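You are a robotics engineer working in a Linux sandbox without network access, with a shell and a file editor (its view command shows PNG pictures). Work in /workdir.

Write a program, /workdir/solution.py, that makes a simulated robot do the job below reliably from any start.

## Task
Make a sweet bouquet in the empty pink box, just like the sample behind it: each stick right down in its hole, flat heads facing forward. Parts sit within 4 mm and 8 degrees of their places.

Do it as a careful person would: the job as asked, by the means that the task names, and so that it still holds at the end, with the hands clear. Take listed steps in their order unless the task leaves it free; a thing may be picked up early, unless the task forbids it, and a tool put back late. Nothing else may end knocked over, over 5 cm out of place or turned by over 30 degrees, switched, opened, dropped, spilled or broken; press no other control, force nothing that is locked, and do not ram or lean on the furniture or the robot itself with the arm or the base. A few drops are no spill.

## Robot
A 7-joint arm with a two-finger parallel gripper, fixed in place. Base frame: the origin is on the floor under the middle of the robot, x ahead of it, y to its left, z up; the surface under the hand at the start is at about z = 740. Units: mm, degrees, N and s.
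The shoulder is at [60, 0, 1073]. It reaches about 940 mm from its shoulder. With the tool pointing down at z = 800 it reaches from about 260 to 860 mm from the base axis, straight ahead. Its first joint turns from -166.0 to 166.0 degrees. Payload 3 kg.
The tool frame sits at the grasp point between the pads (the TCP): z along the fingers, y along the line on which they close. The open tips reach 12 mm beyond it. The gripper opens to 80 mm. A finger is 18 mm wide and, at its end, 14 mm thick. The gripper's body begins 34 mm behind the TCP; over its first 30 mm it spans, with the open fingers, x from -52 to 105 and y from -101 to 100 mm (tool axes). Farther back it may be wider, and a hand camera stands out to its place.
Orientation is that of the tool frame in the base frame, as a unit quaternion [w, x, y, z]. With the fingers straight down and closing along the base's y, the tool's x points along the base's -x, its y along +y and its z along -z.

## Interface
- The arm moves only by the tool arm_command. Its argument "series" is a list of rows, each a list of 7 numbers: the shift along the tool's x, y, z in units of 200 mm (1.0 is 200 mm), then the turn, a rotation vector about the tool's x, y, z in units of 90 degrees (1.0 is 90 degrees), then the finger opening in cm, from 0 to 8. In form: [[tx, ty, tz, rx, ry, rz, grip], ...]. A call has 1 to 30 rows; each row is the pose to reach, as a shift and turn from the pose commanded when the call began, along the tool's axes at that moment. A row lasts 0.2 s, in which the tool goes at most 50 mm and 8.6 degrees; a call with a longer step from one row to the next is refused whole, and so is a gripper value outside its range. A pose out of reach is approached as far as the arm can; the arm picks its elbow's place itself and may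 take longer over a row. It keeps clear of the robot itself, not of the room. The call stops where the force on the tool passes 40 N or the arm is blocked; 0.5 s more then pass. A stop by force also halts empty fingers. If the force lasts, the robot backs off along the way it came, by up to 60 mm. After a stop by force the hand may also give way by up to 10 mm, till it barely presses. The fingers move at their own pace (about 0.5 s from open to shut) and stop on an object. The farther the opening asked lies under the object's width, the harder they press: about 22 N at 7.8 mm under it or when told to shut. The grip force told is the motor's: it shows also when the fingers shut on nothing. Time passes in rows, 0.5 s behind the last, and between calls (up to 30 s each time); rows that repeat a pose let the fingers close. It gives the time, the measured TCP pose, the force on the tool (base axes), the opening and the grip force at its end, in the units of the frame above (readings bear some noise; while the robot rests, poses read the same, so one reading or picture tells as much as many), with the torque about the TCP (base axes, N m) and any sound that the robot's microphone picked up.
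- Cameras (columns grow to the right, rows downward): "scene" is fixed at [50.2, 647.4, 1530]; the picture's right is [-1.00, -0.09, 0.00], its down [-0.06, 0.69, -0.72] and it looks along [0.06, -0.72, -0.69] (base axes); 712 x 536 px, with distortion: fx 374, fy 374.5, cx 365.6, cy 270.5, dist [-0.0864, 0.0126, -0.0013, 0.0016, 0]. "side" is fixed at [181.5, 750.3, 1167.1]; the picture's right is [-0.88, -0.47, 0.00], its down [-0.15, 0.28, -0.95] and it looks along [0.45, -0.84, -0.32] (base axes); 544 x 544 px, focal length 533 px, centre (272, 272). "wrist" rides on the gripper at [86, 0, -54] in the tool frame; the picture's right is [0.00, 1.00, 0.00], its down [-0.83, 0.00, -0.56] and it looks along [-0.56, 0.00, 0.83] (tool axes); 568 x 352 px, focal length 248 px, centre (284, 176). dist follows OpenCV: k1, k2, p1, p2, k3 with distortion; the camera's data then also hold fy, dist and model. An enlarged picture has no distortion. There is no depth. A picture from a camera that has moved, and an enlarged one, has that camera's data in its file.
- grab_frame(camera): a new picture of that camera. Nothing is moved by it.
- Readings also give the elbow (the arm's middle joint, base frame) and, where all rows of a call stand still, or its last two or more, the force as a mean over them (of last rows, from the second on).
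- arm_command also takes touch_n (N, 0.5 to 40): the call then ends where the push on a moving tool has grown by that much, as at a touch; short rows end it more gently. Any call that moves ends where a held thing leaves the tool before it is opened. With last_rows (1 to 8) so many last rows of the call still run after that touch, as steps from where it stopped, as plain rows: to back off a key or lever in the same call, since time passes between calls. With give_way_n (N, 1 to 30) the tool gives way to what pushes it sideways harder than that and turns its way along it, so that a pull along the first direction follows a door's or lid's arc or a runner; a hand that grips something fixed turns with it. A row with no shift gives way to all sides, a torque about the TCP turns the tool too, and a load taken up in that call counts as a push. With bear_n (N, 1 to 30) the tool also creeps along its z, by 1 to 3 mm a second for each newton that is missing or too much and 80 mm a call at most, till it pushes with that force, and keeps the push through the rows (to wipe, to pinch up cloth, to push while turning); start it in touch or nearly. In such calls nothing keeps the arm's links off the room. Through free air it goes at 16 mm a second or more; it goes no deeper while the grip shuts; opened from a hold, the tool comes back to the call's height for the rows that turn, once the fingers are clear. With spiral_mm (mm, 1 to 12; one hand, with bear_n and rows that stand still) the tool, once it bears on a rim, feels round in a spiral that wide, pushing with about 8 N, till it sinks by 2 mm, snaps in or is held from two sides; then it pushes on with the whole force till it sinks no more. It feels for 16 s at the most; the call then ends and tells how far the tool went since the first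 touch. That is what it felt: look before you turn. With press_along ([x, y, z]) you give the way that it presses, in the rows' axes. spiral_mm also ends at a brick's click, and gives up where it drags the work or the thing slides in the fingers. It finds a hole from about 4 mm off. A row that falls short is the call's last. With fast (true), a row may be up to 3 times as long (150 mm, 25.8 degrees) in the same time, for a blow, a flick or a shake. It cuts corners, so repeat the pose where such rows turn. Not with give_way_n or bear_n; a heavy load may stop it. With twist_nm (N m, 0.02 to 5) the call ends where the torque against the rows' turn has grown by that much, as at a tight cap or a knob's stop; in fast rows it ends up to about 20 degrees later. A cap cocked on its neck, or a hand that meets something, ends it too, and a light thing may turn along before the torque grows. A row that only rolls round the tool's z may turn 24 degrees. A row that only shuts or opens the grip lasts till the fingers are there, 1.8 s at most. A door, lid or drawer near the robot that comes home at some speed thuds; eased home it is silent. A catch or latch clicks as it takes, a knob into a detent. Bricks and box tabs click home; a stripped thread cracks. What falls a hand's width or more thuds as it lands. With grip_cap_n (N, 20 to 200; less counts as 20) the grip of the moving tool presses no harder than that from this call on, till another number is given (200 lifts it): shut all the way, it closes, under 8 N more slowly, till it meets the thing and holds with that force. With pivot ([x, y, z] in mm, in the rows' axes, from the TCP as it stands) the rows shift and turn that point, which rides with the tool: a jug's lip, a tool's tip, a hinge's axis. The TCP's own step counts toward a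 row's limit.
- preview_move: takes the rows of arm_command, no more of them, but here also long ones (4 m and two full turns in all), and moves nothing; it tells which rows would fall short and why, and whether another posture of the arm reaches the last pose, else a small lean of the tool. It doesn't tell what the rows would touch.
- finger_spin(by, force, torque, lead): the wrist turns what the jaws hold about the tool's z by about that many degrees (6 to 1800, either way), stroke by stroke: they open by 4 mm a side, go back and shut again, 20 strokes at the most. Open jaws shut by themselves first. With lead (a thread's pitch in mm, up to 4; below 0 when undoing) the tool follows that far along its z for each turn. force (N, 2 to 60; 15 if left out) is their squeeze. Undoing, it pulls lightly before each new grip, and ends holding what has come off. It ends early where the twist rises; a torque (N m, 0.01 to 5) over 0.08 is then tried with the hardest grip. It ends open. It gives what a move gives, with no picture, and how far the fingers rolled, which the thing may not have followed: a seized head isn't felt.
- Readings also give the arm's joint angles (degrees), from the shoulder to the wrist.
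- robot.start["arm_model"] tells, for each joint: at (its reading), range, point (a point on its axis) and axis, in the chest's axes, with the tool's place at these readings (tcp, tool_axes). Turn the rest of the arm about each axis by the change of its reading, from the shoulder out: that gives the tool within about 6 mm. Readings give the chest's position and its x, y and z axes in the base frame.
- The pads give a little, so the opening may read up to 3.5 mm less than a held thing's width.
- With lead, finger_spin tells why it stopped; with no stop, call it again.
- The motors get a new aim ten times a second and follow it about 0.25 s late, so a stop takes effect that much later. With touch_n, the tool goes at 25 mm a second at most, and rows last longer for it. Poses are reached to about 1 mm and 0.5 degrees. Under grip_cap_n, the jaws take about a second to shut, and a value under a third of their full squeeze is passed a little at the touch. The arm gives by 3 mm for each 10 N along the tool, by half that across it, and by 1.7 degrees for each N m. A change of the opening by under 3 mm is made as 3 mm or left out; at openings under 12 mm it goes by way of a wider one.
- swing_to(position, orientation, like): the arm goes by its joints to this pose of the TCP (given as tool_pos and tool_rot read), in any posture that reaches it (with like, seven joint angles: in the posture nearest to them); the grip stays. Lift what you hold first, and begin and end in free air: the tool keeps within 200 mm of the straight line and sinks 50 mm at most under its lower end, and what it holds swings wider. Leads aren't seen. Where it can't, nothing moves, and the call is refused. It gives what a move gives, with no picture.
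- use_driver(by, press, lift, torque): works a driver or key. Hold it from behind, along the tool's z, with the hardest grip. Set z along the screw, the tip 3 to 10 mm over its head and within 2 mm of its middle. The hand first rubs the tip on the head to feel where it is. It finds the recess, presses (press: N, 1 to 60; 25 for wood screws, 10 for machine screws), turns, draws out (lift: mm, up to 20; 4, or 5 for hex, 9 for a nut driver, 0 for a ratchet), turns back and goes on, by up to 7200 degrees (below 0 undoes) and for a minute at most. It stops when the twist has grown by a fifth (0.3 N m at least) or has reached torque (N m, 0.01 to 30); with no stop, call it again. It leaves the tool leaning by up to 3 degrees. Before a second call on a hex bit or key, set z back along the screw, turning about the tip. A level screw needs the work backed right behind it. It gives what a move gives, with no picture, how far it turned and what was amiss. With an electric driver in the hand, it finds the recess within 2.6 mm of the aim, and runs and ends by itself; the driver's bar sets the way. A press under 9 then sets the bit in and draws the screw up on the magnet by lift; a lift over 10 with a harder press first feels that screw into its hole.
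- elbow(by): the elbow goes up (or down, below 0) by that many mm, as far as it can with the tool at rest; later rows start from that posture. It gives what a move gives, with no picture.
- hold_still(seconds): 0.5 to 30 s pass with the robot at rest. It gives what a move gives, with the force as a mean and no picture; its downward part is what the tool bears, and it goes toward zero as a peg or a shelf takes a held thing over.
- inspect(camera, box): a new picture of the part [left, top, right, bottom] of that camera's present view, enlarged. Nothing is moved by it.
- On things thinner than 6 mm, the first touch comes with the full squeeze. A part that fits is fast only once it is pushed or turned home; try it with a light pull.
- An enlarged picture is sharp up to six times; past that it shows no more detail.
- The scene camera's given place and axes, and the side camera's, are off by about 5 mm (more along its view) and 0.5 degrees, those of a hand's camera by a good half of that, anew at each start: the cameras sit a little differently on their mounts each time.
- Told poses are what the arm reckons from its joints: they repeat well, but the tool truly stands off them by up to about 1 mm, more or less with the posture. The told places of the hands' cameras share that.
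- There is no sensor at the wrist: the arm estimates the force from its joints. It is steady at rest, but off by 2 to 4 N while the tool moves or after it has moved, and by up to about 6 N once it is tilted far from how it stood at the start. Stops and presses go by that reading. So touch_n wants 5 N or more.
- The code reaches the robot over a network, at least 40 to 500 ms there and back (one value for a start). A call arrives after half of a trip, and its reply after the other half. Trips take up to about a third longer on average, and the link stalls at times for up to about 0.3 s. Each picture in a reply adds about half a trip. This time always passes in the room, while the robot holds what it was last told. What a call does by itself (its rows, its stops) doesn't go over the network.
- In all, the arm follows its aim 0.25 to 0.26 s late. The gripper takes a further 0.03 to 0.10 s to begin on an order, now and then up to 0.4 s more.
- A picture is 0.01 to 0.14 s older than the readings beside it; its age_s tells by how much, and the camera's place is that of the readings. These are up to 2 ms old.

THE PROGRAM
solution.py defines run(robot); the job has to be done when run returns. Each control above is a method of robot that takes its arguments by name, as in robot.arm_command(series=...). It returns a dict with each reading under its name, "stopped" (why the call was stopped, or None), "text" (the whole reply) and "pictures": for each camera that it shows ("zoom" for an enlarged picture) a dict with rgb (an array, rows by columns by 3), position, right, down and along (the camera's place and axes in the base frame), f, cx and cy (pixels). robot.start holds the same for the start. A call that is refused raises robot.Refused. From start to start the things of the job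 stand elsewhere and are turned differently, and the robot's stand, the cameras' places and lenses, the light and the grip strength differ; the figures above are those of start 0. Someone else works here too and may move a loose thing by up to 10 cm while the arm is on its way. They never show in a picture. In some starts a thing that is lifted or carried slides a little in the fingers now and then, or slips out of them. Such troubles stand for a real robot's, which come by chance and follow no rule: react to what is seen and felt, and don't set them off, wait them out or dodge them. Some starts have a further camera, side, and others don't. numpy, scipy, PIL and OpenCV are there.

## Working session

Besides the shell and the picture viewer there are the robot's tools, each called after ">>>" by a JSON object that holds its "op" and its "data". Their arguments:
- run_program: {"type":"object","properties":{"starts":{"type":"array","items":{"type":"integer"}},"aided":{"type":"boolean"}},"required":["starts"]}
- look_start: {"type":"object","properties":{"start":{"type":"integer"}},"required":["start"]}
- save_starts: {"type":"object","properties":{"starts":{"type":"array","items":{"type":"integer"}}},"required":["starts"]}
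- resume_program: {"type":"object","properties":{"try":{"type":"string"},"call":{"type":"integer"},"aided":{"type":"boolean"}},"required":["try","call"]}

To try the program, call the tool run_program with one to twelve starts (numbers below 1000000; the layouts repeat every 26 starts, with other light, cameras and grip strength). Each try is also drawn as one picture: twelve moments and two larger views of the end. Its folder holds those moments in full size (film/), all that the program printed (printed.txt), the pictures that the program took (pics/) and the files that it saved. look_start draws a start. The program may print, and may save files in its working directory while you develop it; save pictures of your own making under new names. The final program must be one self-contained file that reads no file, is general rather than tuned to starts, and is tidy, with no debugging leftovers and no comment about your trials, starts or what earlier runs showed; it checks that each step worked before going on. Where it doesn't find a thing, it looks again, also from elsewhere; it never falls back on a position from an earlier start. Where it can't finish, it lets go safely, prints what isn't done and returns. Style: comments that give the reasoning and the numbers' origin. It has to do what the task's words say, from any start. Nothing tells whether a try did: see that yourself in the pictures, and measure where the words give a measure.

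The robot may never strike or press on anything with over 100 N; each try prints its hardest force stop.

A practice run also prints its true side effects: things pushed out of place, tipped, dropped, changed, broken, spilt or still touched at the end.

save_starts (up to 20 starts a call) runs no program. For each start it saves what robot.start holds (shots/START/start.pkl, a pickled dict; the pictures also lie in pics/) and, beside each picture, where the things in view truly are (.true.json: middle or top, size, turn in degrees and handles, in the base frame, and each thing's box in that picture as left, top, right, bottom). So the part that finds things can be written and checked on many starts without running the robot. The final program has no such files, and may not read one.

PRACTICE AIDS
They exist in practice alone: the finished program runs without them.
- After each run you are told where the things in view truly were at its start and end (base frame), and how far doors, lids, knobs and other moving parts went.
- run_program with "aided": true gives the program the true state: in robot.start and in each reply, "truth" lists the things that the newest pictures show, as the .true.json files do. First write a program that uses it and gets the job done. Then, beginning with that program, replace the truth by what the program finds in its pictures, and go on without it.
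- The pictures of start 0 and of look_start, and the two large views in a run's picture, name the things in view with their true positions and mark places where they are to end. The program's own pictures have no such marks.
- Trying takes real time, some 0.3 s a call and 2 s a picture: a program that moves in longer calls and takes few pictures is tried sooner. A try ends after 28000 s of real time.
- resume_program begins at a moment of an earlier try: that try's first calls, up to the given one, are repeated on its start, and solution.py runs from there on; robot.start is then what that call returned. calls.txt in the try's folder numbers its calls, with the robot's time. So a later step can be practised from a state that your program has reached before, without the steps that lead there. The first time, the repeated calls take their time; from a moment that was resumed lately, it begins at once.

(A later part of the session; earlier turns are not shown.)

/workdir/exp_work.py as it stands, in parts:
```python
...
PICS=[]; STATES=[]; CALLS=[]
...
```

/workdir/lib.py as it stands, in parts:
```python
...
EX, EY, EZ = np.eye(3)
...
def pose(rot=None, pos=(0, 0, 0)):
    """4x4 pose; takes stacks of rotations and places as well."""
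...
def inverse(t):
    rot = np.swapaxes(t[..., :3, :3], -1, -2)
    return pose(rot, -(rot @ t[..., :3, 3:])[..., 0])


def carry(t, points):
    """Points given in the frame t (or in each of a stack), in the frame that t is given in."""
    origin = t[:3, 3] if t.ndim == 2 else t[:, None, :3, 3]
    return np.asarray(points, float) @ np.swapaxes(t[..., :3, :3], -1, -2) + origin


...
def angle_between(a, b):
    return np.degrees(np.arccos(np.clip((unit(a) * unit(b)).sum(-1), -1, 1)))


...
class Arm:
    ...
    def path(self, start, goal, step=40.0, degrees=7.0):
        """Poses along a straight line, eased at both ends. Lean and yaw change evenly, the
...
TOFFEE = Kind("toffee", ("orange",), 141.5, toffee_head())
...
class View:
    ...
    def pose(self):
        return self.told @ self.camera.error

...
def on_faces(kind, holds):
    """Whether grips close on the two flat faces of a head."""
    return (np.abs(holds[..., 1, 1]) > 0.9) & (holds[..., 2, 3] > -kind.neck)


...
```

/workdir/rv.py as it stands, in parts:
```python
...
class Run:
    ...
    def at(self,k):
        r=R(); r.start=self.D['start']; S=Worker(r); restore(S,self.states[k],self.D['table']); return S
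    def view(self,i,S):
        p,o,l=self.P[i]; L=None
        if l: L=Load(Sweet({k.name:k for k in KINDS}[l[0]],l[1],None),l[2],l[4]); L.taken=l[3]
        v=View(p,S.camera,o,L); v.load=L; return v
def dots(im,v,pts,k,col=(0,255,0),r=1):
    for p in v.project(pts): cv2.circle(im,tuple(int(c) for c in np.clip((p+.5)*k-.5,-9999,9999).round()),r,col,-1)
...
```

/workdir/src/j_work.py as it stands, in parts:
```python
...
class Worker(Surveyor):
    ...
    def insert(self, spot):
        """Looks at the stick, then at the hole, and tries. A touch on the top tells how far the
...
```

```bash
cd /workdir && grep -v "check \|holder True\|      stop" runs/026_start7/log.txt | cut -c1-210 | head -230
```

```text
#0 call 1 pic 0 plan 7s orange toffee loose->stand 7 long tilt 90 lean 10,90 cost 23.3
   sight 90.0 [ 0.1 -0.3 -0. ] [-0.1 -0.2  0. ]
   shut True 58.8 57.0 [ 0.2 -0.2 -0.6] [ 0.3 -0.3 -0.2]
   load True turn [-5.   0.  -3.9] tip [-9.7  1.1 12.4] w 58.8 at [ 0. -0.  0.]
   down 27.6 True [1.7 0.6 3.7]
   load True turn [-4.6  0.  -3.4] tip [-8.3  0.9 11.4] w 58.8 at [-0.  0. -0.]
   down 28.0 True [1.4 0.6 2.7]
   down 27.8 True [2.6 0.9 3.3]
   down 28.0 True [1.6 0.7 2.8]
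   down 27.7 True [2.7 1.  2.7]
   down 28.0 True [1.8 0.4 2.1]
   down 27.9 True [2.4 0.1 2.4]
   down 27.8 True [1.6 0.6 2.7]
   down 27.7 True [1.9 0.1 2.5]
   down 27.8 True [1.1 0.5 4. ]
   down 27.6 True [ 1.  -0.2  2.4]
   down 27.7 True [2.3 0.6 2.2]
   down -2.5 False [0.4 0.9 1.9]
   down -9.0 False [ 0.7 -1.8  5.9]
SURPRISE a orange toffee did not go into its hole
SURVEY [582.9 255.  887.4] pics 5 8 16 s lacking [] ['red ball [673. 169. 753.] q0.81', 'yellow ball [590. 202. 753.] q0.82', 'blue swirl [685. 354. 840.] q0.85', 'orange toffee [170. 804. 747.] q0.80']
      TRUE moved toffee pick [721.0, 229.0, 1057.0] yaw -85.0 tilt 78 234
#1 call 79 pic 8 plan 3s orange toffee loose->table None long tilt 85 lean 11,11 cost 34.5
      settle 28.5 28.5
   down 8.4 True [-1.2 -1.5 -0.9]
      settle 31.5 31.4
   lies [-0.2 -2.  -1. ] 3.6 86.2
      TRUE moved toffee pick [184.0, 349.0, 747.0] yaw -153.0 tilt 90 418
#2 call 91 pic 10 plan 8s green ball stand8->box 3 ball tilt 0 lean 2,2 cost 0.0
   sight 100.0 [ 0.1 -0.2 -0.1] [-0.1 -0.2  0. ]
   shut True 25.7 27.1 [ 0.7 -0.4  0.2] [ 0.5 -0.3 -0.1]
   load True turn [-1.7  0.4  0. ] tip [ 0.4  2.  -0. ] w 25.7 at [  0. -80.   0.]
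   down 0.1 True [-0.1 -1.5  0.2]
   sight 100.0 [ 0.5 -1.1  0.2] [0.5 0.9 0. ]
      TRUE moved ball lollipop [424.0, 432.0, 794.0] yaw 142.0 tilt 3 164
      TRUE moved swirl lollipop [722.0, 480.0, 746.0] yaw -113.0 tilt 90 140
#3 call 108 pic 14 plan 5s red ball stand6->box 5 ball tilt 15 lean 16,7 cost 0.5
   sight 90.0 [0.4 0.2 0.2] [ 0.4 -0.2  0. ]
   shut True 26.3 27.1 [ 1.7 -1.5  0.2] [-0.5 -0.3 -0.3]
      settle 29.5 29.5
   load True turn [-0.1  1.7  0.4] tip [ 2.1  0.1 -0.2] w 26.3 at [-40. -40.  -0.]
      settle 28.1 15.2
   down -1.3 False [-1.2 -0.9  2.6]
   sight 87.5 [ 1.6  0.1 -0.7] [-0.8  1.2 -0. ]
      TRUE moved ball lollipop [489.0, 389.0, 792.0] yaw 142.0 tilt 16 78
#4 call 128 pic 18 plan 5s yellow ball stand8->box 4 ball tilt 15 lean 18,21 cost 0.5
   sight 92.5 [0.1 0.3 0.2] [0.3 0.  0. ]
   shut True 25.7 27.1 [0.5 0.3 0.1] [-0.2 -0.1  0.8]
   load True turn [ 0.   0.4 -0. ] tip [ 0.4 -0.  -0.1] w 25.7 at [40. 40. 60.]
   down -0.6 False [0.8 0.7 2.6]
   sight 100.0 [ 0.5 -1.2 -0.9] [-1.2  0.  -0. ]
      TRUE moved ball lollipop [457.0, 410.0, 793.0] yaw 22.0 tilt 10 38
#5 call 146 pic 22 plan 13s red ball loose->stand 8 ball tilt 90 lean 4,90 cost 13.3
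      settle 29.3 7.4
   sight 57.5 [-0.3 -0.   0. ] [0.3 0.4 0. ]
   shut True 25.4 27.1 [0.4 0.4 0.5] [ 0.4  0.2 -0.2]
      settle 39.7 26.7
   load False turn [0. 0. 0.] tip [0. 0. 0.] w 25.4 at [0. 0. 0.]
      settle 26.8 26.8
   down 0.0 True [ 2.5 -0.1  2.1]
   sight 87.5 [ 1.1 -0.7  0.6] [ 0.7 -0.9  0. ]
      TRUE moved ball lollipop [156.0, 665.0, 785.0] yaw 118.0 tilt 2 355
#6 call 169 pic 26 plan 5s red ball stand8->box 1 ball tilt 15 lean 15,14 cost 0.5
      settle 44.1 26.9
   sight 97.5 [ 0.7 -0.4 -0.4] [ 0.5 -0.6  0.1]
   shut True 26.0 27.1 [ 0.8  0.3 -1.2] [ 0.6 -0.4 -0.4]
   load True turn [ 0.1  0.3 -0.1] tip [ 0.4 -0.1  0.1] w 25.9 at [  0. -80.   0.]
   down -0.5 True [ 0.1 -0.1  0.1]
   sight 82.5 [-1.2  0.4 -0.7] [1.2 0.3 0. ]
      TRUE moved ball lollipop [359.0, 478.0, 792.0] yaw -114.0 tilt 16 80
#7 call 188 pic 30 plan 18s yellow ball loose->table None stick tilt 75 lean 12,21 cost 43.7
   sight 70.0 [-0.1  0.  -0. ] [0.1 0.5 0.1]
   shut True 3.0 4.5 [ 0.4 -0.6  1.6] [-0.7 -0.3  0.4]
   down 6.1 True [-0.4 -1.1  0.2]
      settle 24.5 24.5
   lies [ 1.7 -0.1 -1. ] 0.4 88.6
      TRUE moved ball lollipop [449.0, 78.0, 753.0] yaw 150.0 tilt 90 182
#8 call 206 pic 33 plan 10s yellow ball loose->stand 8 ball tilt 45 lean 45,45 cost 14.6
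   sight 92.5 [-0.1 -0.7  0. ] [-0.8 -0.4  0. ]
   shut True 25.4 27.1 [-0.2 -0.1 -1.5] [-0.3 -0.2  0.1]
   load True turn [0. 0. 0.] tip [0. 0. 0.] w 25.4 at [-160. -120.    0.]
   down -0.9 False [-0.2  0.4  4. ]
   sight 85.0 [-0.1  0.2 -0.1] [0.1 0.  0. ]
      TRUE moved ball lollipop [531.0, 309.0, 785.0] yaw -150.0 tilt 1 91
#9 call 223 pic 37 plan 3s yellow ball stand8->box 2 ball tilt 0 lean 0,7 cost 0.0
   sight 97.5 [ 0.   0.3 -0.2] [ 0.2 -0.1  0. ]
   shut True 25.1 27.1 [ 0.6 -0.6  0.2] [-0.1 -0.2  0. ]
      settle 53.0 45.3
   load True turn [0.2 0.4 0. ] tip [ 0.4 -0.3 -0. ] w 25.1 at [  0. -80.   0.]
      settle 37.0 28.4
   down -0.0 False [0.3 0.3 4.2]
   sight 67.5 [-0.6  1.2 -0.6] [-0.6 -1.1  0. ]
      settle 35.8 35.8
      settle 67.3 55.2
      settle 40.1 29.8
      TRUE moved ball lollipop [391.0, 457.0, 793.0] yaw -17.0 tilt 10 38
#10 call 251 pic 44 plan 11s blue swirl loose->box 6 edge tilt 15 lean 16,19 cost 24.7
      settle 39.5 2.7
SURPRISE a blue swirl is no longer where it was
      settle 24.0 24.0
      settle 20.1 20.0
      settle 21.5 21.5
      settle 24.3 5.4
      settle 31.1 21.1
      settle 23.0 23.0
      settle 21.3 19.9
      settle 27.8 27.8
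      settle 34.9 34.9
SURVEY [685.1 353.8 840. ] pics 45 67 148 s lacking [] ['orange toffee [170. 804. 747.] q0.80', 'blue swirl [686. 496. 746.] q0.77', 'orange toffee [159. 399. 747.] q0.58']
#11 call 312 pic 67 plan 8s blue swirl DRAG [-69.  58.] lean 30 cost 29.7
   sight 90.0 [ 0.1 -0.6 -0. ] [-0.   0.1  0. ]
   press [ 0.2  0.5 -0.3]
   dragged [-67.8  58.3  -0.3] None [ 2.5 -1.7  5. ]
      settle 24.3 14.3
   lies [-0.6 -0.8  0. ] 0.4 90.0
      TRUE moved swirl lollipop [654.0, 538.0, 746.0] yaw -113.0 tilt 90 89
#12 call 327 pic 70 plan 7s pink swirl stand3->box 7 edge tilt 15 lean 14,16 cost 2.1
   sight 90.0 [-0.1 -0.  -0.1] [-0.1  0.1  0.2]
   shut True 38.5 40.0 [-0.2  1.  -1.1] [-0.   1.  -0.5]
      settle 29.9 29.9
   load True turn [ 0.1 -0.4 -0. ] tip [-0.6 -0.2  0.2] w 38.5 at [-40. -40.  60.]
      settle 24.5 5.3
   down 0.7 True [-0.7 -1.3 -0.7]
   sight 67.0 [-4.1  0.7  0. ] [ 1.1 -2.3 -0.1]
      TRUE moved swirl lollipop [422.0, 473.0, 815.0] yaw 145.0 tilt 7 179
#13 call 349 pic 74 plan 0s pink swirl box7->box 7 face tilt 0 lean 6,4 cost 0.0
      settle 37.2 30.1
   sight 100.0 [-0.3  0.2 -0.1] [ 0.  -0.2 -0.7]
   shut True 12.0 12.0 [-0.3 -0.2 -1.9] [0.2 0.3 0.4]
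   down 0.3 False [-1.5 -0.3  6.6]
#14 call 362 pic 75 plan 6s blue swirl stand3->box 6 face tilt 0 lean 1,12 cost 0.0
      settle 21.9 4.4
   sight 97.5 [-0.6 -0.1 -0.2] [-0.3  0.2 -0.4]
   shut True 12.0 12.0 [-0.6  1.6  0. ] [0.  0.4 0.1]
      settle 24.7 24.7
   load True turn [-0.4 -0.7  0. ] tip [-1.4  0.7 -0. ] w 12.0 at [-40.  40.  -0.]
      settle 23.8 23.8
   down -0.4 False [-1.5 -0.3  3.3]
   sight 85.0 [-1.5  1.4 -0.2] [-0.2 -1.3  0.1]
      TRUE moved swirl lollipop [386.0, 499.0, 813.0] yaw 145.0 tilt 14 44
#15 call 382 pic 79 plan 7s pink swirl stand5->box 8 face tilt 0 lean 2,4 cost 0.0
      settle 26.5 17.5
   sight 100.0 [-0.1 -0.  -0. ] [-0.1  0.   0.1]
   shut True 12.0 12.0 [ 0.2 -0.1 -0.8] [ 0.1  0.  -0.3]
   load True turn [-0.4  0.7  0. ] tip [ 1.4  0.7 -0. ] w 12.0 at [-0. 80. -0.]
   down -0.2 True [-0.1  0.9 -1. ]
   sight 82.5 [2.2 0.1 0.1] [-0.9  1.1 -0.4]
      TRUE moved swirl lollipop [463.0, 447.0, 815.0] yaw 145.0 tilt 7 49
#16 call 400 pic 83 plan 10s blue swirl loose->stand 8 edge tilt 81 lean 10,81 cost 19.7
   sight 92.5 [-0.3  0.1 -0. ] [-0.  0. -0.]
   shut True 38.4 40.0 [ 0.6 -0.3 -0.6] [-0.   0.5 -0.4]
      settle 28.6 28.5
   load True turn [-0.3  1.   0.4] tip [ 0.7 -0.5  1.7] w 38.4 at [ 0. -0.  0.]
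      settle 28.6 28.6
   holder None [0. 0.] 0.0
   down -0.0 True [0.  1.8 1.6]
   sight 82.5 [-0.7  2.5  0.4] [1.4 0.8 0.5]
      TRUE moved swirl lollipop [532.0, 310.0, 806.0] yaw 165.0 tilt 2 154
#17 call 420 pic 87 plan 3s blue swirl stand8->box 9 face tilt 0 lean 2,12 cost 0.0
      settle 27.0 26.9
   sight 100.0 [0.3 0.7 0.1] [ 0.5 -0.1 -0.1]
   shut True 12.0 12.0 [-0.3 -0.2 -1.5] [-0.4  0.2 -0.1]
   load True turn [-0.5 -1.1  0. ] tip [-2.1  0.9 -0. ] w 12.0 at [ 0. 80.  0.]
   down -0.0 False [-1.9 -0.5  2.4]
   sight 100.0 [ 1.4 -1.5 -0.8] [ 0.2  1.3 -0. ]
      TRUE moved swirl lollipop [498.0, 421.0, 813.0] yaw -35.0 tilt 14 44
#18 call 445 pic 94 plan 5s gold star stand2->box 10 face tilt 0 lean 2,17 cost 0.0
   sight 80.0 [-0.2  0.4  0. ] [-0.   0.2 -0.7]
   shut True 12.0 12.0 [-2.1  0.5 -1. ] [ 0.4 -0.5 -0.1]
      settle 36.7 15.1
   load False turn [0. 0. 0.] tip [0. 0. 0.] w 12.0 at [-0. 40. -1.]
   down -0.7 False [-1.2 -0.7  2.8]
   sight 90.7 [-0.7  0.7 -0.3] [ 0.  -0.4  0.2]
      TRUE moved star pick [384.0, 538.0, 833.0] yaw 145.0 tilt 18 189
#19 call 463 pic 98 plan 5s orange toffee stand0->box 11 face tilt 0 lean 2,9 cost 0.0
   sight 90.0 [-0.4  0.  -0. ] [-0.2  0.1 -0.1]
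   shut True 14.0 14.0 [ 0.  -0.9 -1. ] [0.3 0.1 0.3]
   load True turn [0.1 0.4 0. ] tip [ 0.9 -0.3 -0. ] w 14.0 at [-0. 40. -0.]
   down -1.7 False [-0.9  0.1  1.4]
   sight 62.9 [-0.9  0.8 -0.3] [-0.  -0.5 -0.3]
      TRUE moved toffee pick [420.0, 514.0, 839.0] yaw 145.0 tilt 11 302
#20 call 480 pic 102 plan 5s gold star stand1->box 14 face tilt 0 lean 2,17 cost 0.0
   sight 93.8 [-0.6  0.5  0. ] [-0.1  0.4  0.2]
   shut True 12.0 12.0 [ 0.   0.  -0.6] [-0.1  0.5  0.2]
   load True turn [-0.1  1.1  0. ] tip [ 2.7  0.3 -0. ] w 12.0 at [-0. 40.  0.]
   down -0.8 False [ 0.1 -0.3  1.9]
   sight 85.0 [ 0.5 -0.7 -0.2] [0.2 0.4 0.5]
      TRUE moved star pick [536.0, 433.0, 833.0] yaw 145.0 tilt 18 185
#21 call 497 pic 106 plan 3s pink bow stand4->box 0 edge tilt 15 lean 15,15 cost 3.5
      settle 20.9 12.2
   sight 75.0 [ 0.3  0.2 -0.2] [ 0.4 -0.1 -0.1]
   shut True 44.5 45.0 [-1.3  1.2 -0.6] [ 0.1  0.1 -0. ]
   load True turn [-0.3  1.1  0.1] tip [ 0.9  0.3 -0.2] w 45.0 at [  0.  40. 120.]
   down 1.0 True [-1.1 -1.1  1. ]
   sight 63.9 [ 0.  -0.   0.1] [ 0.   0.  -0.1]
      settle 20.9 20.9
      TRUE moved bow pick [407.0, 408.0, 783.0] yaw 145.0 tilt 1 296
#22 call 528 pic 113 plan 9s orange toffee loose->box 12 edge tilt 45 lean 45,45 cost 9.5
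   sight 77.5 [ 0.4 -0.6 -0. ] [-0.1  0.3 -0. ]
   shut True 32.1 33.0 [-1.4 -0.7 -0.1] [0.4 0.5 0.1]
      settle 48.5 37.6
   load True turn [-0.3 -2.5  0.3] tip [-4.8  0.9  4. ] w 32.1 at [-0. 40.  1.]
      settle 29.5 7.4
   holder None [0. 0.] 0.0
   down 28.7 True [ 0.   0.4 -0.9]
   load True turn [-0.3 -2.5  0.3] tip [-4.8  1.2  4. ] w 32.1 at [-0. 40. -0.]
   holder None [0. 0.] 0.0
   down 28.6 True [0.6 1.5 0.3]
   down 28.4 True [-0.5  1.4  0.2]
   down 28.1 True [ 0.2  0.6 -0.6]
   down 28.0 True [-0.8 -0.3  0.4]
   down 27.1 True [-1.1  0.3  0.1]
   down 27.4 True [-0.5  0.3  0. ]
   down 26.6 True [0.6 0.  0.7]
   down 26.2 True [-1.6  0.4 -0.6]
   down 25.7 True [-0.7  1.5 -1.2]
   down 25.1 True [-0.1  1.3 -1. ]
   down 24.2 True [ 0.6 -0.6 -1.1]
   down 23.3 True [-0.4  0.7 -0.2]
   down 22.2 True [-0.6  0.3 -1.6]
   down 21.5 True [-0.4  0.8 -0.5]
   down 20.4 True [ 0.5  0.1 -0.2]
   down 21.5 True [ 0.4  0.6 -0.2]
   down 20.1 True [-0.1 -0.1 -1.3]
   down 20.1 True [ 0.1  0.9 -0.8]
   down 19.1 True [ 1.4  1.7 -0.2]
   down 19.9 True [-0.1 -0.3  0.7]
   down 15.7 True [0.1 2.1 4.7]
   down 20.2 True [-0.5  0.5  0.1]
   down 19.1 True [-0.8  0.1 -0.6]
```

```bash
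cd /workdir && grep -v "holder True\|      stop\|settle" runs/026_start7/log.txt | sed -n '/^#23/,$p' | grep -v "check [0-79] \|check 1[0134] " | cut -c1-230 | awk '!(/down (2|3)[0-9]/ && p++>6)' | head -120; echo =======; grep -v "check \|holder True\|      stop\|settle\|sight\|shut T" runs/026_start11/log.txt | cut -c1-200 | grep -v "TRUE moved.*tilt [0-9]\{1,2\} [0-9]*$" | head -110
```

```text
#23 call 652 pic 124 plan 12s orange toffee loose->table None edge tilt 100 lean 23,10 cost 38.5
SURPRISE a pink bow is no longer where it was
SURVEY [406.3 406.9 801. ] pics 125 128 10 s lacking [] ['orange toffee [171. 806. 747.] q0.80', 'orange toffee [493. 543. 756.] q0.85']
#24 call 667 pic 128 plan 12s orange toffee loose->table None edge tilt 100 lean 23,10 cost 38.7
SURPRISE a pink bow is no longer where it was
SURVEY [406.2 407.5 801.4] pics 129 132 11 s lacking [] ['orange toffee [170. 807. 747.] q0.80', 'orange toffee [493. 543. 756.] q0.85']
#25 call 682 pic 132 plan 13s orange toffee loose->table None edge tilt 100 lean 23,10 cost 40.6
SURPRISE a pink bow is no longer where it was
SURVEY [406.2 407.4 801.6] pics 133 136 11 s lacking [] ['orange toffee [170. 806. 747.] q0.80', 'orange toffee [493. 543. 756.] q0.85']
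#26 call 697 pic 136 plan 12s orange toffee loose->table None edge tilt 100 lean 23,10 cost 40.6
   sight 87.5 [-0.6  1.3 -0.3] [-0.8  0.3 -0.2]
   shut True 31.9 33.0 [-1.7 -0.2 -1.1] [0.4 0.1 0.5]
   down 6.4 True [ 0.4  1.2 -0.8]
   lies [ 0.2  0.9 -1. ] 0.3 90.0
      TRUE moved toffee pick [112.0, 429.0, 747.0] yaw 60.0 tilt 90 332
#27 call 716 pic 139 plan 16s orange toffee loose->stand 1 stick tilt 90 lean 0,90 cost 28.0
   sight 72.5 [ 1.5 -1.7  0. ] [0.  0.3 0. ]
   shut True 2.9 4.5 [-0.2 -0.1 -1.5] [0.8 0.2 0.1]
   load True turn [0.  3.6 0.4] tip [ 0.7 -0.6  6.2] w 2.9 at [40. -0. -0.]
   holder None [0. 0.] 0.0
   down 29.2 True [-0.3  1.7  0.6]
   load True turn [0.  3.6 0.5] tip [ 0.7 -0.8  6.2] w 2.9 at [40. -0.  0.]
   holder None [0. 0.] 0.0
   down 29.1 True [-0.1  2.   0.6]
   down 4.6 True [-0.2  1.2 -0.2]
   down 2.6 False [-2.8 -0.7 10.1]
   sight 60.0 [-1.2  1.1 -0.2] [0.3 0.5 0. ]
      TRUE moved toffee pick [672.0, 346.0, 831.0] yaw 167.0 tilt 2 302
#28 call 750 pic 145 plan 4s orange toffee stand1->box 12 face tilt 0 lean 1,2 cost 0.0
   sight 82.5 [ 1.5  4.5 -0.1] [ 2.  -0.1  0.5]
   shut True 24.2 14.0 [-1.2  0.1 -1.9] [ 0.1 -0.6  0.7]
SURPRISE the fingers did not get a orange toffee between them
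SURVEY [669.5 343.5 887.2] pics 146 151 42 s lacking [] ['orange toffee [157. 403. 747.] q0.90']
#29 call 773 pic 151 plan 3s orange toffee stand1->box 12 face tilt 0 lean 2,2 cost 0.0
   sight 77.5 [-1.1  0.6 -0.1] [ 0.1  0.5 -0.1]
   shut True 14.0 14.0 [-1.3  0.  -0.6] [0.4 0.1 0.7]
   load True turn [-0.4  0.   0. ] tip [ 0.   0.9 -0. ] w 14.0 at [-0. 40. -0.]
   down -0.4 False [-2.1 -1.1  2.9]
   sight 77.4 [-2.2 -3.1 -0.1] [ 1.6 -0.  -0.1]
      TRUE moved toffee pick [461.0, 482.0, 840.0] yaw -35.0 tilt 3 51
#30 call 794 pic 155 plan 6s orange toffee loose->stand 8 edge tilt 50 lean 40,50 cost 24.9
   sight 80.0 [ 3.3 -1.8 -0. ] [ 0.  -0.6  0. ]
   shut True 31.9 33.0 [-0.3  1.  -0.6] [ 0.3 -0.8  0.4]
   load True turn [-0.5 -7.2  0.6] tip [-13.4   2.1  11.9] w 31.9 at [ 0. -0.  0.]
   down 28.1 True [-0.3  1.1 -0.5]
   load True turn [-0.5 -5.4  0.6] tip [-9.9  1.8  9.1] w 31.9 at [40.  0. -0.]
   down 28.1 True [ 0.   1.4 -0.7]
   down -2.8 False [-0.4  0.8 -0.9]
   down -9.2 False [-0.5  0.7  1.5]
SURPRISE a orange toffee did not go into its hole
SURVEY [531.6 308.5 887.4] pics 160 169 75 s lacking [] []
      TRUE moved toffee pick [273.0, 546.0, 930.0] yaw 105.0 tilt 60 176
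#31 call 853 pic 169 plan 5s orange toffee loose->table None edge tilt 45 lean 45,45 cost 49.7
   down 8.8 True [-2.4 -1.7 -1.3]
   lies [ 1.8 -2.6 -1. ] 0.4 82.5
      TRUE moved toffee pick [190.0, 351.0, 747.0] yaw -150.0 tilt 90 280
#32 call 863 pic 171 plan 8s orange toffee loose->stand 8 edge tilt 50 lean 40,50 cost 30.9
   sight 80.0 [-0.4  0.6 -0. ] [-0.  0. -0.]
   shut True 31.9 33.0 [-1.5 -0.5 -0.2] [0.3 0.6 0.4]
   load True turn [-0.2 -6.5  0.3] tip [-12.    0.9  10.8] w 31.9 at [ -0. -40.  -0.]
   holder None [0. 0.] 0.0
   down 29.1 True [-1.4  1.  -1.2]
   load True turn [-0.2 -6.5  0.3] tip [-12.    0.9  10.8] w 31.9 at [ -0. -40.  -0.]
   holder None [0. 0.] 0.0
   down 28.9 True [-2.4 -0.4 -1.2]
   down 28.9 True [-2.  -0.2 -1.2]
   down 19.6 True [-0.8  0.8 -1.9]
   down 17.7 True [-1.5  1.1 -1.5]
   down 14.9 True [-2.7  1.  -1.5]
SURPRISE a orange toffee is no longer where it was
SURVEY [156.  665.  887.4] pics 177 182 39 s lacking [] ['orange toffee [137. 769. 747.] q0.69']
      TRUE moved toffee pick [127.0, 716.0, 747.0] yaw 169.0 tilt 90 368
#33 call 988 pic 182 plan 15s orange toffee loose->stand 7 edge tilt 90 lean 0,90 cost 37.9
   sight 95.0 [-0.  -0.6 -0. ] [-0.1  0.1 -0. ]
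   shut True 31.9 33.0 [-2.7 -1.  -1.1] [-0.   0.2  0.1]
   holder None [0. 0.] 0.0
   down -2.0 False [0.  2.  0.3]
   down -2.3 True [0.5 2.3 1.5]
   sight 72.5 [ 2.9  3.8 -0.5] [ 1.9 -0.7 -0.1]
      TRUE moved toffee pick [585.0, 257.0, 831.0] yaw 165.0 tilt 2 257
#34 call 1004 pic 185 plan 1s orange toffee stand7->box 13 face tilt 0 lean 2,9 cost 0.0
   sight 75.0 [ 0.6 -1.8 -0.1] [-0.6 -0.5 -0.3]
   shut True 14.0 14.0 [-2.2 -0.3 -1.9] [ 0.2  0.2 -0.2]
   load True turn [0.1 0.7 0. ] tip [ 1.9 -0.3 -0. ] w 14.0 at [-0. 40. -0.]
   down -0.8 False [-2.9 -0.1  2.3]
   sight 79.3 [ 1.4 -0.5 -0.1] [-0.1  0.6  0.2]
   check 8 92.5 [ 4.3  4.7 -0. ] -32.9
   check 12 68.8 [ 2.2 -7.9 -0.5] -0.5
      TRUE moved toffee pick [500.0, 458.0, 839.0] yaw -35.0 tilt 11 46
#35 call 1030 pic 192 plan 0s orange toffee box12->box 12 face tilt 0 lean 4,2 cost 0.0
   sight 81.2 [0.1 0.2 0. ] [-0.1  0.  -0.1]
   shut True 14.0 14.0 [-1.7  2.  -0.4] [ 0.6  0.1 -0.4]
   down -0.2 False [-1.8 -0.4  2.1]
      TRUE moved toffee pick [462.0, 485.0, 840.0] yaw -35.0 tilt 2 5
#36 call 1040 pic 193 plan 0s
Not sure: the pink swirl in hole 8 may stand too high or turned.
   TRUE 5 red ball [ 0.9  0.1 -1.8] tilt 2.0 yaw 0
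   TRUE 3 green ball [-1.4  0.4 -0. ] tilt 4.0 yaw 0
   TRUE 1 red ball [-0.3 -0.6 -1.8] tilt 2.0 yaw 0
   TRUE 2 yellow ball [-1.1  0.3 -1. ] tilt 3.0 yaw 0
   TRUE 4 yellow ball [ 1.7 -0.8 -1. ] tilt 3.0 yaw 0
   TRUE 7 pink swirl [-2.3 -0.   0.1] tilt 3.0 yaw 0.0
   TRUE 8 pink swirl [2.  1.9 0.1] tilt 4.0 yaw -32.0
   TRUE 0 pink bow [ 1.1 -1.1  0.5] tilt 3.0 yaw 0.0
   TRUE 6 blue swirl [-2.   0.1 -1.3] tilt 2.0 yaw 0.0
   TRUE 13 orange toffee [ 2.5  0.1 -0.4] tilt 2.3 yaw 0.0
   TRUE 12 orange toffee [2.3 0.7 0. ] tilt 2.0 yaw 0.0
   TRUE 11 orange toffee [-1.9 -0.1 -0.4] tilt 2.3 yaw 0.0
   TRUE 9 blue swirl [ 2.  -0.4 -1.3] tilt 2.0 yaw 0.0
   TRUE 10 gold star [-0.8  0.  -1.8] tilt 1.0 yaw 0.0
   TRUE 14 gold star [ 1.5  0.  -1.8] tilt 1.0 yaw 0.0
=======
#0 call 1 pic 0 plan 14s orange toffee DRAG [  5. -30.] lean 30 cost 80.1
   press [0.4 0.6 0.3]
   dragged [  5.3 -28.7   0.2] None [-1.1  1.9  4.9]
   lies [-0.3  1.4 -0. ] 0.3 91.5
#1 call 14 pic 3 plan 7s red ball stand7->box 1 ball tilt 0 lean 3,14 cost 0.0
   load True turn [-2.2 -0.4  0. ] tip [-0.4  2.6 -0.1] w 25.8 at [80.  0. 60.]
   down -1.2 False [-0.9 -0.4  3.6]
#2 call 33 pic 7 plan 6s green ball stand8->box 3 ball tilt 0 lean 2,2 cost 0.0
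   load True turn [-1.8  2.5  0. ] tip [ 3.1  2.2 -0.1] w 25.5 at [80. -0. 60.]
   down 0.1 True [ 0.4 -0.2  2.2]
#3 call 50 pic 11 plan 6s red ball stand6->box 5 ball tilt 15 lean 16,28 cost 0.5
   load True turn [-0.6 -1.1  0.2] tip [-1.3  0.7 -0.3] w 26.2 at [ 40. -40.  60.]
   down -1.6 False [-1.5 -0.1  2.2]
#4 call 68 pic 15 plan 6s yellow ball stand8->box 2 ball tilt 15 lean 17,21 cost 0.5
   load True turn [ 0.   2.5 -0. ] tip [ 2.9 -0.  -0.8] w 25.2 at [-80.  40.  -0.]
   down 0.7 True [ 0.4 -2.1  2.1]
#5 call 89 pic 19 plan 13s yellow ball loose->stand 8 ball tilt 75 lean 16,75 cost 12.8
   load False turn [0. 0. 0.] tip [0. 0. 0.] w 25.8 at [-0. -0. -0.]
   down 0.9 True [ 0.1 -3.4  3.1]
#6 call 107 pic 23 plan 6s yellow ball stand8->box 4 ball tilt 0 lean 1,7 cost 0.0
   load True turn [0.1 2.5 0. ] tip [ 3.1 -0.1 -0.1] w 25.2 at [80.  0.  0.]
   down 3.0 True [-0.3 -0.9  2.1]
#7 call 134 pic 30 plan 26s blue swirl DRAG [ 60. 104.] lean 0 cost 30.4
   press [ 1.  -0.   0.7]
   dragged [ 60.5 104.7   0.6] None [-0.2 -2.3  7.2]
   lies [-0.8  0.7  0. ] 0.1 77.5
#8 call 148 pic 33 plan 33s gold star stand2->stand 0 face tilt 0 lean 1,0 cost 6.0
   load True turn [-0.2  0.4  0. ] tip [ 0.9  0.6 -0. ] w 11.9 at [-0. 40.  0.]
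   down -0.0 False [ 0.5 -1.6  6.4]
#9 call 168 pic 37 plan 26s blue swirl stand3->box 6 edge tilt 15 lean 14,19 cost 2.0
   load True turn [-1.2 -2.9  0.3] tip [-5.   2.2  1.1] w 38.4 at [  1. -80.   0.]
   down -0.3 False [-0.4 -2.2  3.1]
#10 call 188 pic 41 plan 0s blue swirl box6->box 6 face tilt 0 lean 14,12 cost 0.0
   down -0.2 False [-0.9 -2.8  4.1]
#11 call 200 pic 42 plan 33s gold star stand0->stand 1 face tilt 0 lean 2,0 cost 9.0
   load True turn [-0.4  0.7  0. ] tip [ 1.8  0.9 -0. ] w 11.9 at [0. 0. 0.]
   down -0.2 False [-2.3 -2.1  4.9]
#12 call 218 pic 46 plan 22s gold star stand1->stand 6 face tilt 0 lean 1,0 cost 12.0
   load True turn [0.  0.4 0. ] tip [ 0.9  0.  -0. ] w 11.9 at [ -0. -40.  -0.]
   down -0.1 False [-0.3  1.5  5.3]
#13 call 236 pic 50 plan 14s pink swirl loose->stand 7 face tilt 60 lean 20,60 cost 26.1
   down 0.6 True [ 0.8 -1.9  1.3]
#14 call 254 pic 53 plan 13s orange toffee DRAG [-138.  116.] lean 20 cost 32.4
   press [0.8 0.3 0.4]
   dragged [-138.   115.5    0.3] None [ 0.4 -2.2  5.2]
   lies [ 5.8 -1.3 -0. ] 4.0 85.0
#15 call 270 pic 56 plan 15s pink swirl stand5->box 8 edge tilt 15 lean 16,16 cost 2.0
   load True turn [-0.2  0.4  0.1] tip [ 0.6  0.4 -0.2] w 38.4 at [ 41. -40.  59.]
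   down 0.7 True [-1.   0.4  1.1]
#16 call 294 pic 60 plan 0s pink swirl box8->box 8 face tilt 0 lean 6,4 cost 0.0
   down 0.4 False [ 2.5 -1.   6.9]
#17 call 305 pic 61 plan 15s pink swirl stand7->box 7 face tilt 0 lean 1,4 cost 0.0
   load True turn [-0.5  0.7  0. ] tip [ 1.3  0.9 -0. ] w 11.9 at [-80.  -0.  -0.]
   down 0.3 True [-0.5 -0.3  2.3]
#18 call 322 pic 65 plan 28s blue swirl loose->table None edge tilt 90 lean 0,0 cost 33.9
   down 6.6 True [-0.2 -0.8 -0.1]
   lies [ 0.  -0.1 -1. ] 0.2 82.5
#19 call 341 pic 68 plan 11s blue swirl loose->box 9 edge tilt 56 lean 40,61 cost 18.5
   load True turn [ 2.2 -2.2 -0.7] tip [-2.  -3.2  4.1] w 38.4 at [-40.  80.  -0.]
   down 0.6 True [-2.  -0.5  0.7]
#20 call 367 pic 75 plan 10s orange toffee stand2->box 11 face tilt 0 lean 1,9 cost 0.0
   load True turn [ 0.1 -0.4  0. ] tip [-0.9 -0.3 -0. ] w 13.9 at [-40.   0.  -0.]
   down -1.0 False [-2.2 -1.3  6. ]
#21 call 386 pic 79 plan 7s gold star stand1->box 10 face tilt 0 lean 1,17 cost 0.0
   load True turn [0.  0.7 0. ] tip [ 1.8  0.  -0. ] w 11.9 at [-40.   0.   0.]
   down -1.3 True [-0.9 -1.2  1.6]
#22 call 404 pic 83 plan 5s pink bow stand4->box 0 edge tilt 15 lean 15,15 cost 3.6
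   load True turn [-0.1  0.   0. ] tip [-0.   0.1 -0. ] w 44.9 at [ -40. -120.    0.]
   down 0.4 True [-1.   0.4  2. ]
#23 call 430 pic 90 plan 7s gold star stand6->box 14 face tilt 0 lean 1,17 cost 0.0
   load True turn [-0.2  0.4  0. ] tip [ 0.9  0.6 -0. ] w 11.9 at [-80.  -0.   0.]
   down -0.8 False [-1.2  1.5  3.9]
#24 call 447 pic 94 plan 9s orange toffee loose->box 12 long tilt 90 lean 10,90 cost 16.7
   load True turn [4.5 0.  4. ] tip [-9.8 -0.9 11.2] w 58.8 at [  0. 120.   0.]
   holder None [0. 0.] 0.0
   down 27.5 True [-2.1 -2.1  3.4]
   load True turn [4.5 0.  4. ] tip [-9.8 -0.9 11.2] w 58.8 at [ -0. 120.  -0.]
   holder None [0. 0.] 0.0
   down 27.7 True [-1.1 -2.4  0.7]
   down 27.5 True [-1.7 -2.6  1.3]
   down 27.5 True [-0.1 -3.7  0.2]
   down 27.5 True [-1.4  0.   0.8]
   down 27.4 True [-2.9 -1.9  0.3]
   down 27.6 True [-0.3 -1.3 -0.7]
   down 27.4 True [-1.8 -3.2  0.5]
   down 27.3 True [-1.2 -2.2  1.9]
   down 27.8 True [-1.7 -1.1 -0.4]
   down 27.5 True [-2.7 -2.4  1.7]
   down 27.2 True [-1.7 -1.7 -0.6]
   down 27.8 True [-2.  -2.1  0.3]
   down -1.8 True [-2.1 -0.5 -1.6]
SURPRISE a yellow ball is no longer where it was
SURVEY [542.3 312.5 818.4] pics 100 105 26 s lacking [] ['orange toffee [744. 345. 747.] q0.85', 'orange toffee [378. 395. 747.] q0.75']
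#25 call 536 pic 105 plan 12s orange toffee loose->box 12 edge tilt 70 lean 20,70 cost 9.5
   load False turn [0. 0. 0.] tip [0. 0. 0.] w 32.0 at [-40.   0.  -0.]
   holder None [0. 0.] 0.0
   down -0.4 False [ 0.  -0.5  6. ]
#26 call 554 pic 109 plan 0s orange toffee box12->box 12 face tilt 0 lean 3,2 cost 0.0
   down 0.1 False [-1.4 -0.5  4. ]
#27 call 566 pic 110 plan 9s orange toffee loose->box 13 long tilt 90 lean 0,90 cost 17.0
   load True turn [-4.4  0.  -4.4] tip [-11.    0.4  11. ] w 58.8 at [-120.    0.   -0.]
   holder None [0. 0.] 0.0
   down 29.2 True [ 0.1 -2.   0. ]
   load True turn [-5.4  0.  -5.6] tip [-13.9   0.7  13.3] w 58.8 at [-120.    0.   -0.]
   holder None [0. 0.] 0.0
   down 29.0 True [-0.8 -3.1  0.7]
   down 29.3 True [ 0.1 -1.6 -0.5]
   down 28.3 True [-1.5 -2.9  0.1]
   down 29.6 True [-0.9 -2.6  0.8]
   down 28.7 True [-0.4 -1.5  0.2]
```

```bash
cd /workdir && cat rv.py inhand.py | head -70; cat > /tmp/a.py <<'E'
import sys; sys.path.insert(0,'/workdir')
from dev import *
for d in ('026_start7','026_start11'):
    S=pickle.load(open(f'runs/{d}/states.pkl','rb')); PICS=pickle.load(open(f'runs/{d}/pics.pkl','rb'))
    cs=[c for c in S['calls'] if c[0] in('grab_frame','inspect') and c[1]['camera']=='wrist']; print(len(cs),len(PICS))
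    for i,(c,p) in enumerate(zip(cs,PICS)):
        if p[2] and p[2][0]=='toffee':
            r=c[2]; w,x,y,z=r['tool_rot']; T=pose(Rotation.from_quat([x,y,z,w]).as_matrix(),r['tool_pos'])
            G=T@p[2][3]; cen=carry(G,(TOFFEE.half[2]-TOFFEE.reach)/2*EZ); G2=T@p[2][2]; cen2=carry(G2,(TOFFEE.half[2]-TOFFEE.reach)/2*EZ)
            t=min([t for t in r['truth'] if 'toffee' in t['name']],key=lambda t:np.linalg.norm(t['centre']-cen),default=None)
            if t: print(i,'w',p[2][4],'true-taken',(t['centre']-cen)@T[:3,:3],'true-grip',(t['centre']-cen2)@T[:3,:3],'tilt',t['tilt'],round(angle_between(G[:3,2],EZ),1),round(angle_between(G2[:3,2],EZ),1),'stick in tool',-p[2][3][:3,2].round(2))
E
python3 /tmp/a.py
```

```text
from dev import *
import lib
exec(open('/workdir/exp_work.py').read().split('class Proxy')[0])
class R: pass
class Run:
    def __init__(self,d,pics=True):
        self.D=pickle.load(open(f'/workdir/runs/{d}/states.pkl','rb')); self.states=self.D['states']
        self.P=pickle.load(open(f'/workdir/runs/{d}/pics.pkl','rb')) if pics else None
    def at(self,k):
        r=R(); r.start=self.D['start']; S=Worker(r); restore(S,self.states[k],self.D['table']); return S
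    def view(self,i,S):
        p,o,l=self.P[i]; L=None
        if l: L=Load(Sweet({k.name:k for k in KINDS}[l[0]],l[1],None),l[2],l[4]); L.taken=l[3]
        v=View(p,S.camera,o,L); v.load=L; return v
def dots(im,v,pts,k,col=(0,255,0),r=1):
    for p in v.project(pts): cv2.circle(im,tuple(int(c) for c in np.clip((p+.5)*k-.5,-9999,9999).round()),r,col,-1)
def overlay(v,S,k=2,sweets=True):
    im=draw(v,S.scene.sweets if sweets else [],k)
    for h in S.scene.holders():
        if h.name!='plinth':
            dots(im,v,carry(h.pose,h.outline()[0]),k)
            dots(im,v,carry(h.pose,(h.holes[:,None,:3,3]+MOUTH_RADIUS*ring(1,1,12)[:,[0,2,1]]).reshape(-1,3)),k)
    return im
import sys; sys.path.insert(0,'/workdir')
from rv import *
ALL=False
def go(d,only=None):
    r=Run(d); ims=[]
    for i,p in enumerate(r.P):
        if p[2] and (not only or i in only):
            S=r.at(max(k for k,w in enumerate(r.states) if w['pics']<=i)); v=r.view(i,S); L=v.load; t=time.time()
            g=stick_in_hand(v,L); sw=L.sweet; ok=g is not None; g=g if ok else L.taken; sw.pose=v.tool@g
            if not ok and not ALL: continue
            print(i,sw.kind.name,ok,turn_of(g[:3,:3]@L.taken[:3,:3].T),'tip',carry(g,sw.kind.tip)-carry(L.taken,sw.kind.tip),round(time.time()-t,1))
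            tip=carry(sw.pose,sw.kind.tip); c=v.project(tip); k=5
            if not v.frames(tip,-3): continue
            im=cv2.resize(v.rgb,None,fx=k,fy=k,interpolation=cv2.INTER_CUBIC)
            dots(im,v,carry(sw.pose,sw.kind.tip+np.arange(0,30,6)[:,None]*EZ),k,(0,255,0),2); dots(im,v,carry(v.tool@L.taken,sw.kind.tip[None]),k,(255,0,0),2)
            im=np.pad(im,((200,200),(200,200),(0,0))); x,y=((c+.5)*k+200).astype(int)
            im=im[y-70:y+110,x-60:x+60].copy(); cv2.putText(im,f'{i} {sw.kind.name}',(3,15),0,.5,(255,255,0),1); ims.append(im)
    return ims
if __name__=='__main__': mont(sum([go(d) for d in sys.argv[1:]],[]),12)
193 193Traceback (most recent call last):
  File "/tmp/a.py", line 8, in <module>
    r=c[2]; w,x,y,z=r['tool_rot']; T=pose(Rotation.from_quat([x,y,z,w]).as_matrix(),r['tool_pos'])
                    ~^^^^^^^^^^^^
KeyError: 'tool_rot'
```

```bash
cd /workdir && cat > inh2.py <<'E'
import sys; sys.path.insert(0,'/workdir')
from rv import *
def held(d):
    r=Run(d); cs=[c for c in r.D['calls'] if c[0] in('grab_frame','inspect') and c[1]['camera']=='wrist']
    for i,(c,p) in enumerate(zip(cs,r.P)):
        if p[2]:
            S=r.at(max([k for k,w in enumerate(r.states) if w['pics']<=i] or [0])); v=r.view(i,S); yield i,S,v,c[2].get('truth')
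if __name__=='__main__':
  ims=[]
  for d in sys.argv[2:]:
    for i,S,v,T in held(d):
        L=v.load; kind=L.sweet.kind
        if kind.name!=sys.argv[1] or on_faces(kind,inverse(L.taken)): continue
        mid=(kind.half[2]-kind.reach)/2*EZ; G=v.tool@L.taken; G2=v.tool@L.grip; R=v.tool[:3,:3]
        t=min([t for t in T if kind.name in t['name']],key=lambda t:np.linalg.norm(t['centre']-carry(G,mid)),default=None)
        if t: print(i,'w',L.width,'true-taken',(t['centre']-carry(G,mid))@R,'true-grip',(t['centre']-carry(G2,mid))@R,'tilt',t['tilt'],round(angle_between(G[:3,2],EZ),1),round(angle_between(G2[:3,2],EZ),1),'stick in tool',-L.taken[:3,2])
        im=cv2.resize(v.rgb,None,fx=1,fy=1); 
        for g,col in ((G,(255,0,0)),(G2,(0,255,0))): dots(im,v,carry(g,kind.tip*np.linspace(.3,1,6)[:,None]),1,col)
        cv2.putText(im,str(i),(3,15),0,.5,(255,255,0),1); ims.append((i,im))
  pickle.dump(ims,open('/tmp/ims.pkl','wb'))
E
python3 inh2.py toffee 026_start7 026_start11
```

```text
1 w 57.0 true-taken [0.8 2.6 0.2] true-grip [0.8 2.6 0.2] tilt 0 0.2 0.2 stick in tool [ 0. -1. -0.]
2 w 57.0 true-taken [0.8 1.5 0.2] true-grip [ 4.7  1.  -4.7] tilt 7 6.6 0.2 stick in tool [ 0. -1. -0.]
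3 w 57.0 true-taken [0.2 1.6 0.8] true-grip [ 4.1  1.1 -4.1] tilt 7 6.4 0.2 stick in tool [ 0. -1. -0.]
4 w 57.0 true-taken [0.7 2.1 0.4] true-grip [ 4.   1.6 -4.2] tilt 6 6.0 0.3 stick in tool [ 0. -1. -0.]
5 w 57.0 true-taken [ 0.8  2.1 -2.6] true-grip [ 4.1  1.6 -7.2] tilt 108 106.3 100.7 stick in tool [ 0. -1. -0.]
6 w 57.0 true-taken [ 1.7  2.5 -3.2] true-grip [ 5.   2.  -7.7] tilt 95 93.0 87.9 stick in tool [ 0. -1. -0.]
7 w 57.0 true-taken [ 1.1  2.1 -3. ] true-grip [ 4.5  1.6 -7.6] tilt 78 75.7 70.3 stick in tool [ 0. -1. -0.]
114 w 33.0 true-taken [-0.3  0.4 -1. ] true-grip [-0.3  0.4 -1. ] tilt 2 1.8 1.8 stick in tool [ 0.7 -0.   0.7]
115 w 33.0 true-taken [-0.2  0.4 -0.6] true-grip [ 1.9  0.  -2. ] tilt 3 2.5 2.0 stick in tool [ 0.7 -0.   0.7]
116 w 33.0 true-taken [ 0.3  1.  -1.4] true-grip [ 2.4  0.6 -2.8] tilt 4 2.7 1.8 stick in tool [ 0.7 -0.   0.7]
117 w 33.0 true-taken [-0.3  0.6 -1.3] true-grip [ 1.8  0.1 -2.8] tilt 4 2.7 1.9 stick in tool [ 0.7 -0.   0.7]
140 w 4.5 true-taken [1.9 0.4 0.3] true-grip [1.9 0.4 0.3] tilt 0 0.2 0.2 stick in tool [-1. -0.  0.]
141 w 4.5 true-taken [1.6 0.5 0.8] true-grip [ 1.   0.6 -0.1] tilt 4 4.1 0.5 stick in tool [-1. -0.  0.]
142 w 4.5 true-taken [2.  1.  0.4] true-grip [ 1.5  1.1 -0.5] tilt 4 4.0 0.4 stick in tool [-1. -0.  0.]
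143 w 4.5 true-taken [1.9 0.8 0.5] true-grip [ 1.4  0.9 -0.4] tilt 4 4.0 0.3 stick in tool [-1. -0.  0.]
156 w 33.0 true-taken [-0.8  0.3 -1.3] true-grip [-0.8  0.3 -1.3] tilt 0 0.4 0.4 stick in tool [ 0.8 -0.   0.6]
157 w 33.0 true-taken [-1.   0.5 -1.2] true-grip [ 5.  -0.3 -5.3] tilt 7 6.8 0.4 stick in tool [ 0.8 -0.   0.6]
158 w 33.0 true-taken [ 0.   1.  -2.4] true-grip [ 6.   0.1 -6.6] tilt 8 7.0 0.5 stick in tool [ 0.8 -0.   0.6]
159 w 33.0 true-taken [-0.4  1.1 -2.3] true-grip [ 4.1  0.4 -5.5] tilt 7 5.4 0.2 stick in tool [ 0.8 -0.   0.6]
160 w 33.0 true-taken [ 2.8  0.2 -5.6] true-grip [ 7.3 -0.5 -8.8] tilt 70 64.2 59.1 stick in tool [ 0.8 -0.   0.6]
161 w 33.0 true-taken [ 2.3  0.7 -5.5] true-grip [ 6.8 -0.  -8.7] tilt 81 76.0 70.7 stick in tool [ 0.8 -0.   0.6]
162 w 33.0 true-taken [ 1.9  0.9 -5.2] true-grip [ 6.3  0.1 -8.4] tilt 67 61.1 55.8 stick in tool [ 0.8 -0.   0.6]
163 w 33.0 true-taken [ 2.6  0.  -5.6] true-grip [ 7.1 -0.7 -8.8] tilt 65 59.5 54.6 stick in tool [ 0.8 -0.   0.6]
164 w 33.0 true-taken [ 2.5  0.3 -5.4] true-grip [ 6.9 -0.4 -8.6] tilt 82 76.5 71.6 stick in tool [ 0.8 -0.   0.6]
165 w 33.0 true-taken [ 2.7  0.6 -6. ] true-grip [ 7.2 -0.1 -9.2] tilt 66 60.0 55.2 stick in tool [ 0.8 -0.   0.6]
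166 w 33.0 true-taken [ 2.1  1.  -6.2] true-grip [ 6.6  0.3 -9.4] tilt 66 60.5 55.1 stick in tool [ 0.8 -0.   0.6]
167 w 33.0 true-taken [ 2.5  0.6 -5.3] true-grip [ 7.  -0.1 -8.5] tilt 72 66.5 61.2 stick in tool [ 0.8 -0.   0.6]
168 w 33.0 true-taken [ 2.7  1.4 -5.2] true-grip [ 7.1  0.7 -8.4] tilt 60 54.2 48.9 stick in tool [ 0.8 -0.   0.6]
172 w 33.0 true-taken [-0.6  0.1 -0.8] true-grip [-0.6  0.1 -0.8] tilt 0 0.1 0.1 stick in tool [ 0.8 -0.   0.6]
173 w 33.0 true-taken [ 0.1  0.6 -1. ] true-grip [ 5.5  0.2 -4.8] tilt 7 6.3 0.2 stick in tool [ 0.8 -0.   0.6]
174 w 33.0 true-taken [ 0.2  0.8 -1. ] true-grip [ 5.6  0.4 -4.8] tilt 7 6.2 0.3 stick in tool [ 0.8 -0.   0.6]
175 w 33.0 true-taken [ 0.1  0.1 -0.9] true-grip [ 5.4 -0.3 -4.7] tilt 7 6.3 0.2 stick in tool [ 0.8 -0.   0.6]
183 w 33.0 true-taken [-2.  -0.3  0.2] true-grip [-2.  -0.3  0.2] tilt 0 0.0 0.0 stick in tool [ 1. -0.  0.]
95 w 57.0 true-taken [ 1.3 -1.  -0.7] true-grip [ 1.3 -1.  -0.7] tilt 2 2.0 2.0 stick in tool [-0.  1.  0.]
96 w 57.0 true-taken [ 0.9 -1.2 -0.7] true-grip [ 4.8 -0.8 -5.2] tilt 7 6.8 1.5 stick in tool [-0.  1.  0.]
97 w 57.0 true-taken [ 1.1 -0.5  0. ] true-grip [ 5.  -0.1 -4.4] tilt 7 6.9 1.7 stick in tool [-0.  1.  0.]
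98 w 57.0 true-taken [ 0.8 -0.4  0.5] true-grip [ 4.7 -0.  -4. ] tilt 7 6.9 1.6 stick in tool [-0.  1.  0.]
106 w 33.0 true-taken [1.1 0.4 0.6] true-grip [1.1 0.4 0.6] tilt 2 1.8 1.8 stick in tool [-0.9 -0.   0.3]
107 w 33.0 true-taken [0.9 0.3 0.9] true-grip [0.9 0.3 0.9] tilt 2 1.8 1.8 stick in tool [-0.9 -0.   0.3]
111 w 57.0 true-taken [ 1.7  2.1 -0.1] true-grip [ 1.7  2.1 -0.1] tilt 8 8.8 8.8 stick in tool [-0. -1.  0.]
112 w 57.0 true-taken [ 1.8  1.5 -1.2] true-grip [ 6.2  1.6 -5.6] tilt 6 6.0 8.8 stick in tool [-0. -1.  0.]
113 w 57.0 true-taken [ 2.2  1.4 -0.8] true-grip [ 6.6  1.5 -5.2] tilt 6 6.4 8.8 stick in tool [-0. -1.  0.]
114 w 57.0 true-taken [ 1.6  1.8 -1.2] true-grip [ 7.1  1.9 -6.6] tilt 6 6.0 8.7 stick in tool [-0. -1.  0.]
115 w 57.0 true-taken [ 1.4  1.2 -2.6] true-grip [ 6.9  1.2 -7.9] tilt 75 73.2 66.1 stick in tool [-0. -1.  0.]
116 w 57.0 true-taken [ 1.5  2.2 -2.9] true-grip [ 7.1  2.2 -8.2] tilt 109 107.1 99.9 stick in tool [-0. -1.  0.]
117 w 57.0 true-taken [ 1.1  1.6 -2.2] true-grip [ 6.7  1.7 -7.5] tilt 84 82.1 75.7 stick in tool [-0. -1.  0.]
121 w 57.0 true-taken [ 0.8  1.3 -0.2] true-grip [ 0.8  1.3 -0.2] tilt 9 8.6 8.6 stick in tool [-0. -1.  0.]
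122 w 57.0 true-taken [ 1.4  1.9 -0.5] true-grip [ 3.2  1.1 -2.1] tilt 7 7.1 8.7 stick in tool [-0. -1.  0.]
123 w 57.0 true-taken [0.9 1.4 0.2] true-grip [ 2.8  0.6 -1.4] tilt 7 6.9 8.7 stick in tool [-0. -1.  0.]
124 w 57.0 true-taken [ 1.4  1.8 -0.8] true-grip [ 3.9  0.7 -2.9] tilt 7 6.6 9.0 stick in tool [-0. -1.  0.]
```

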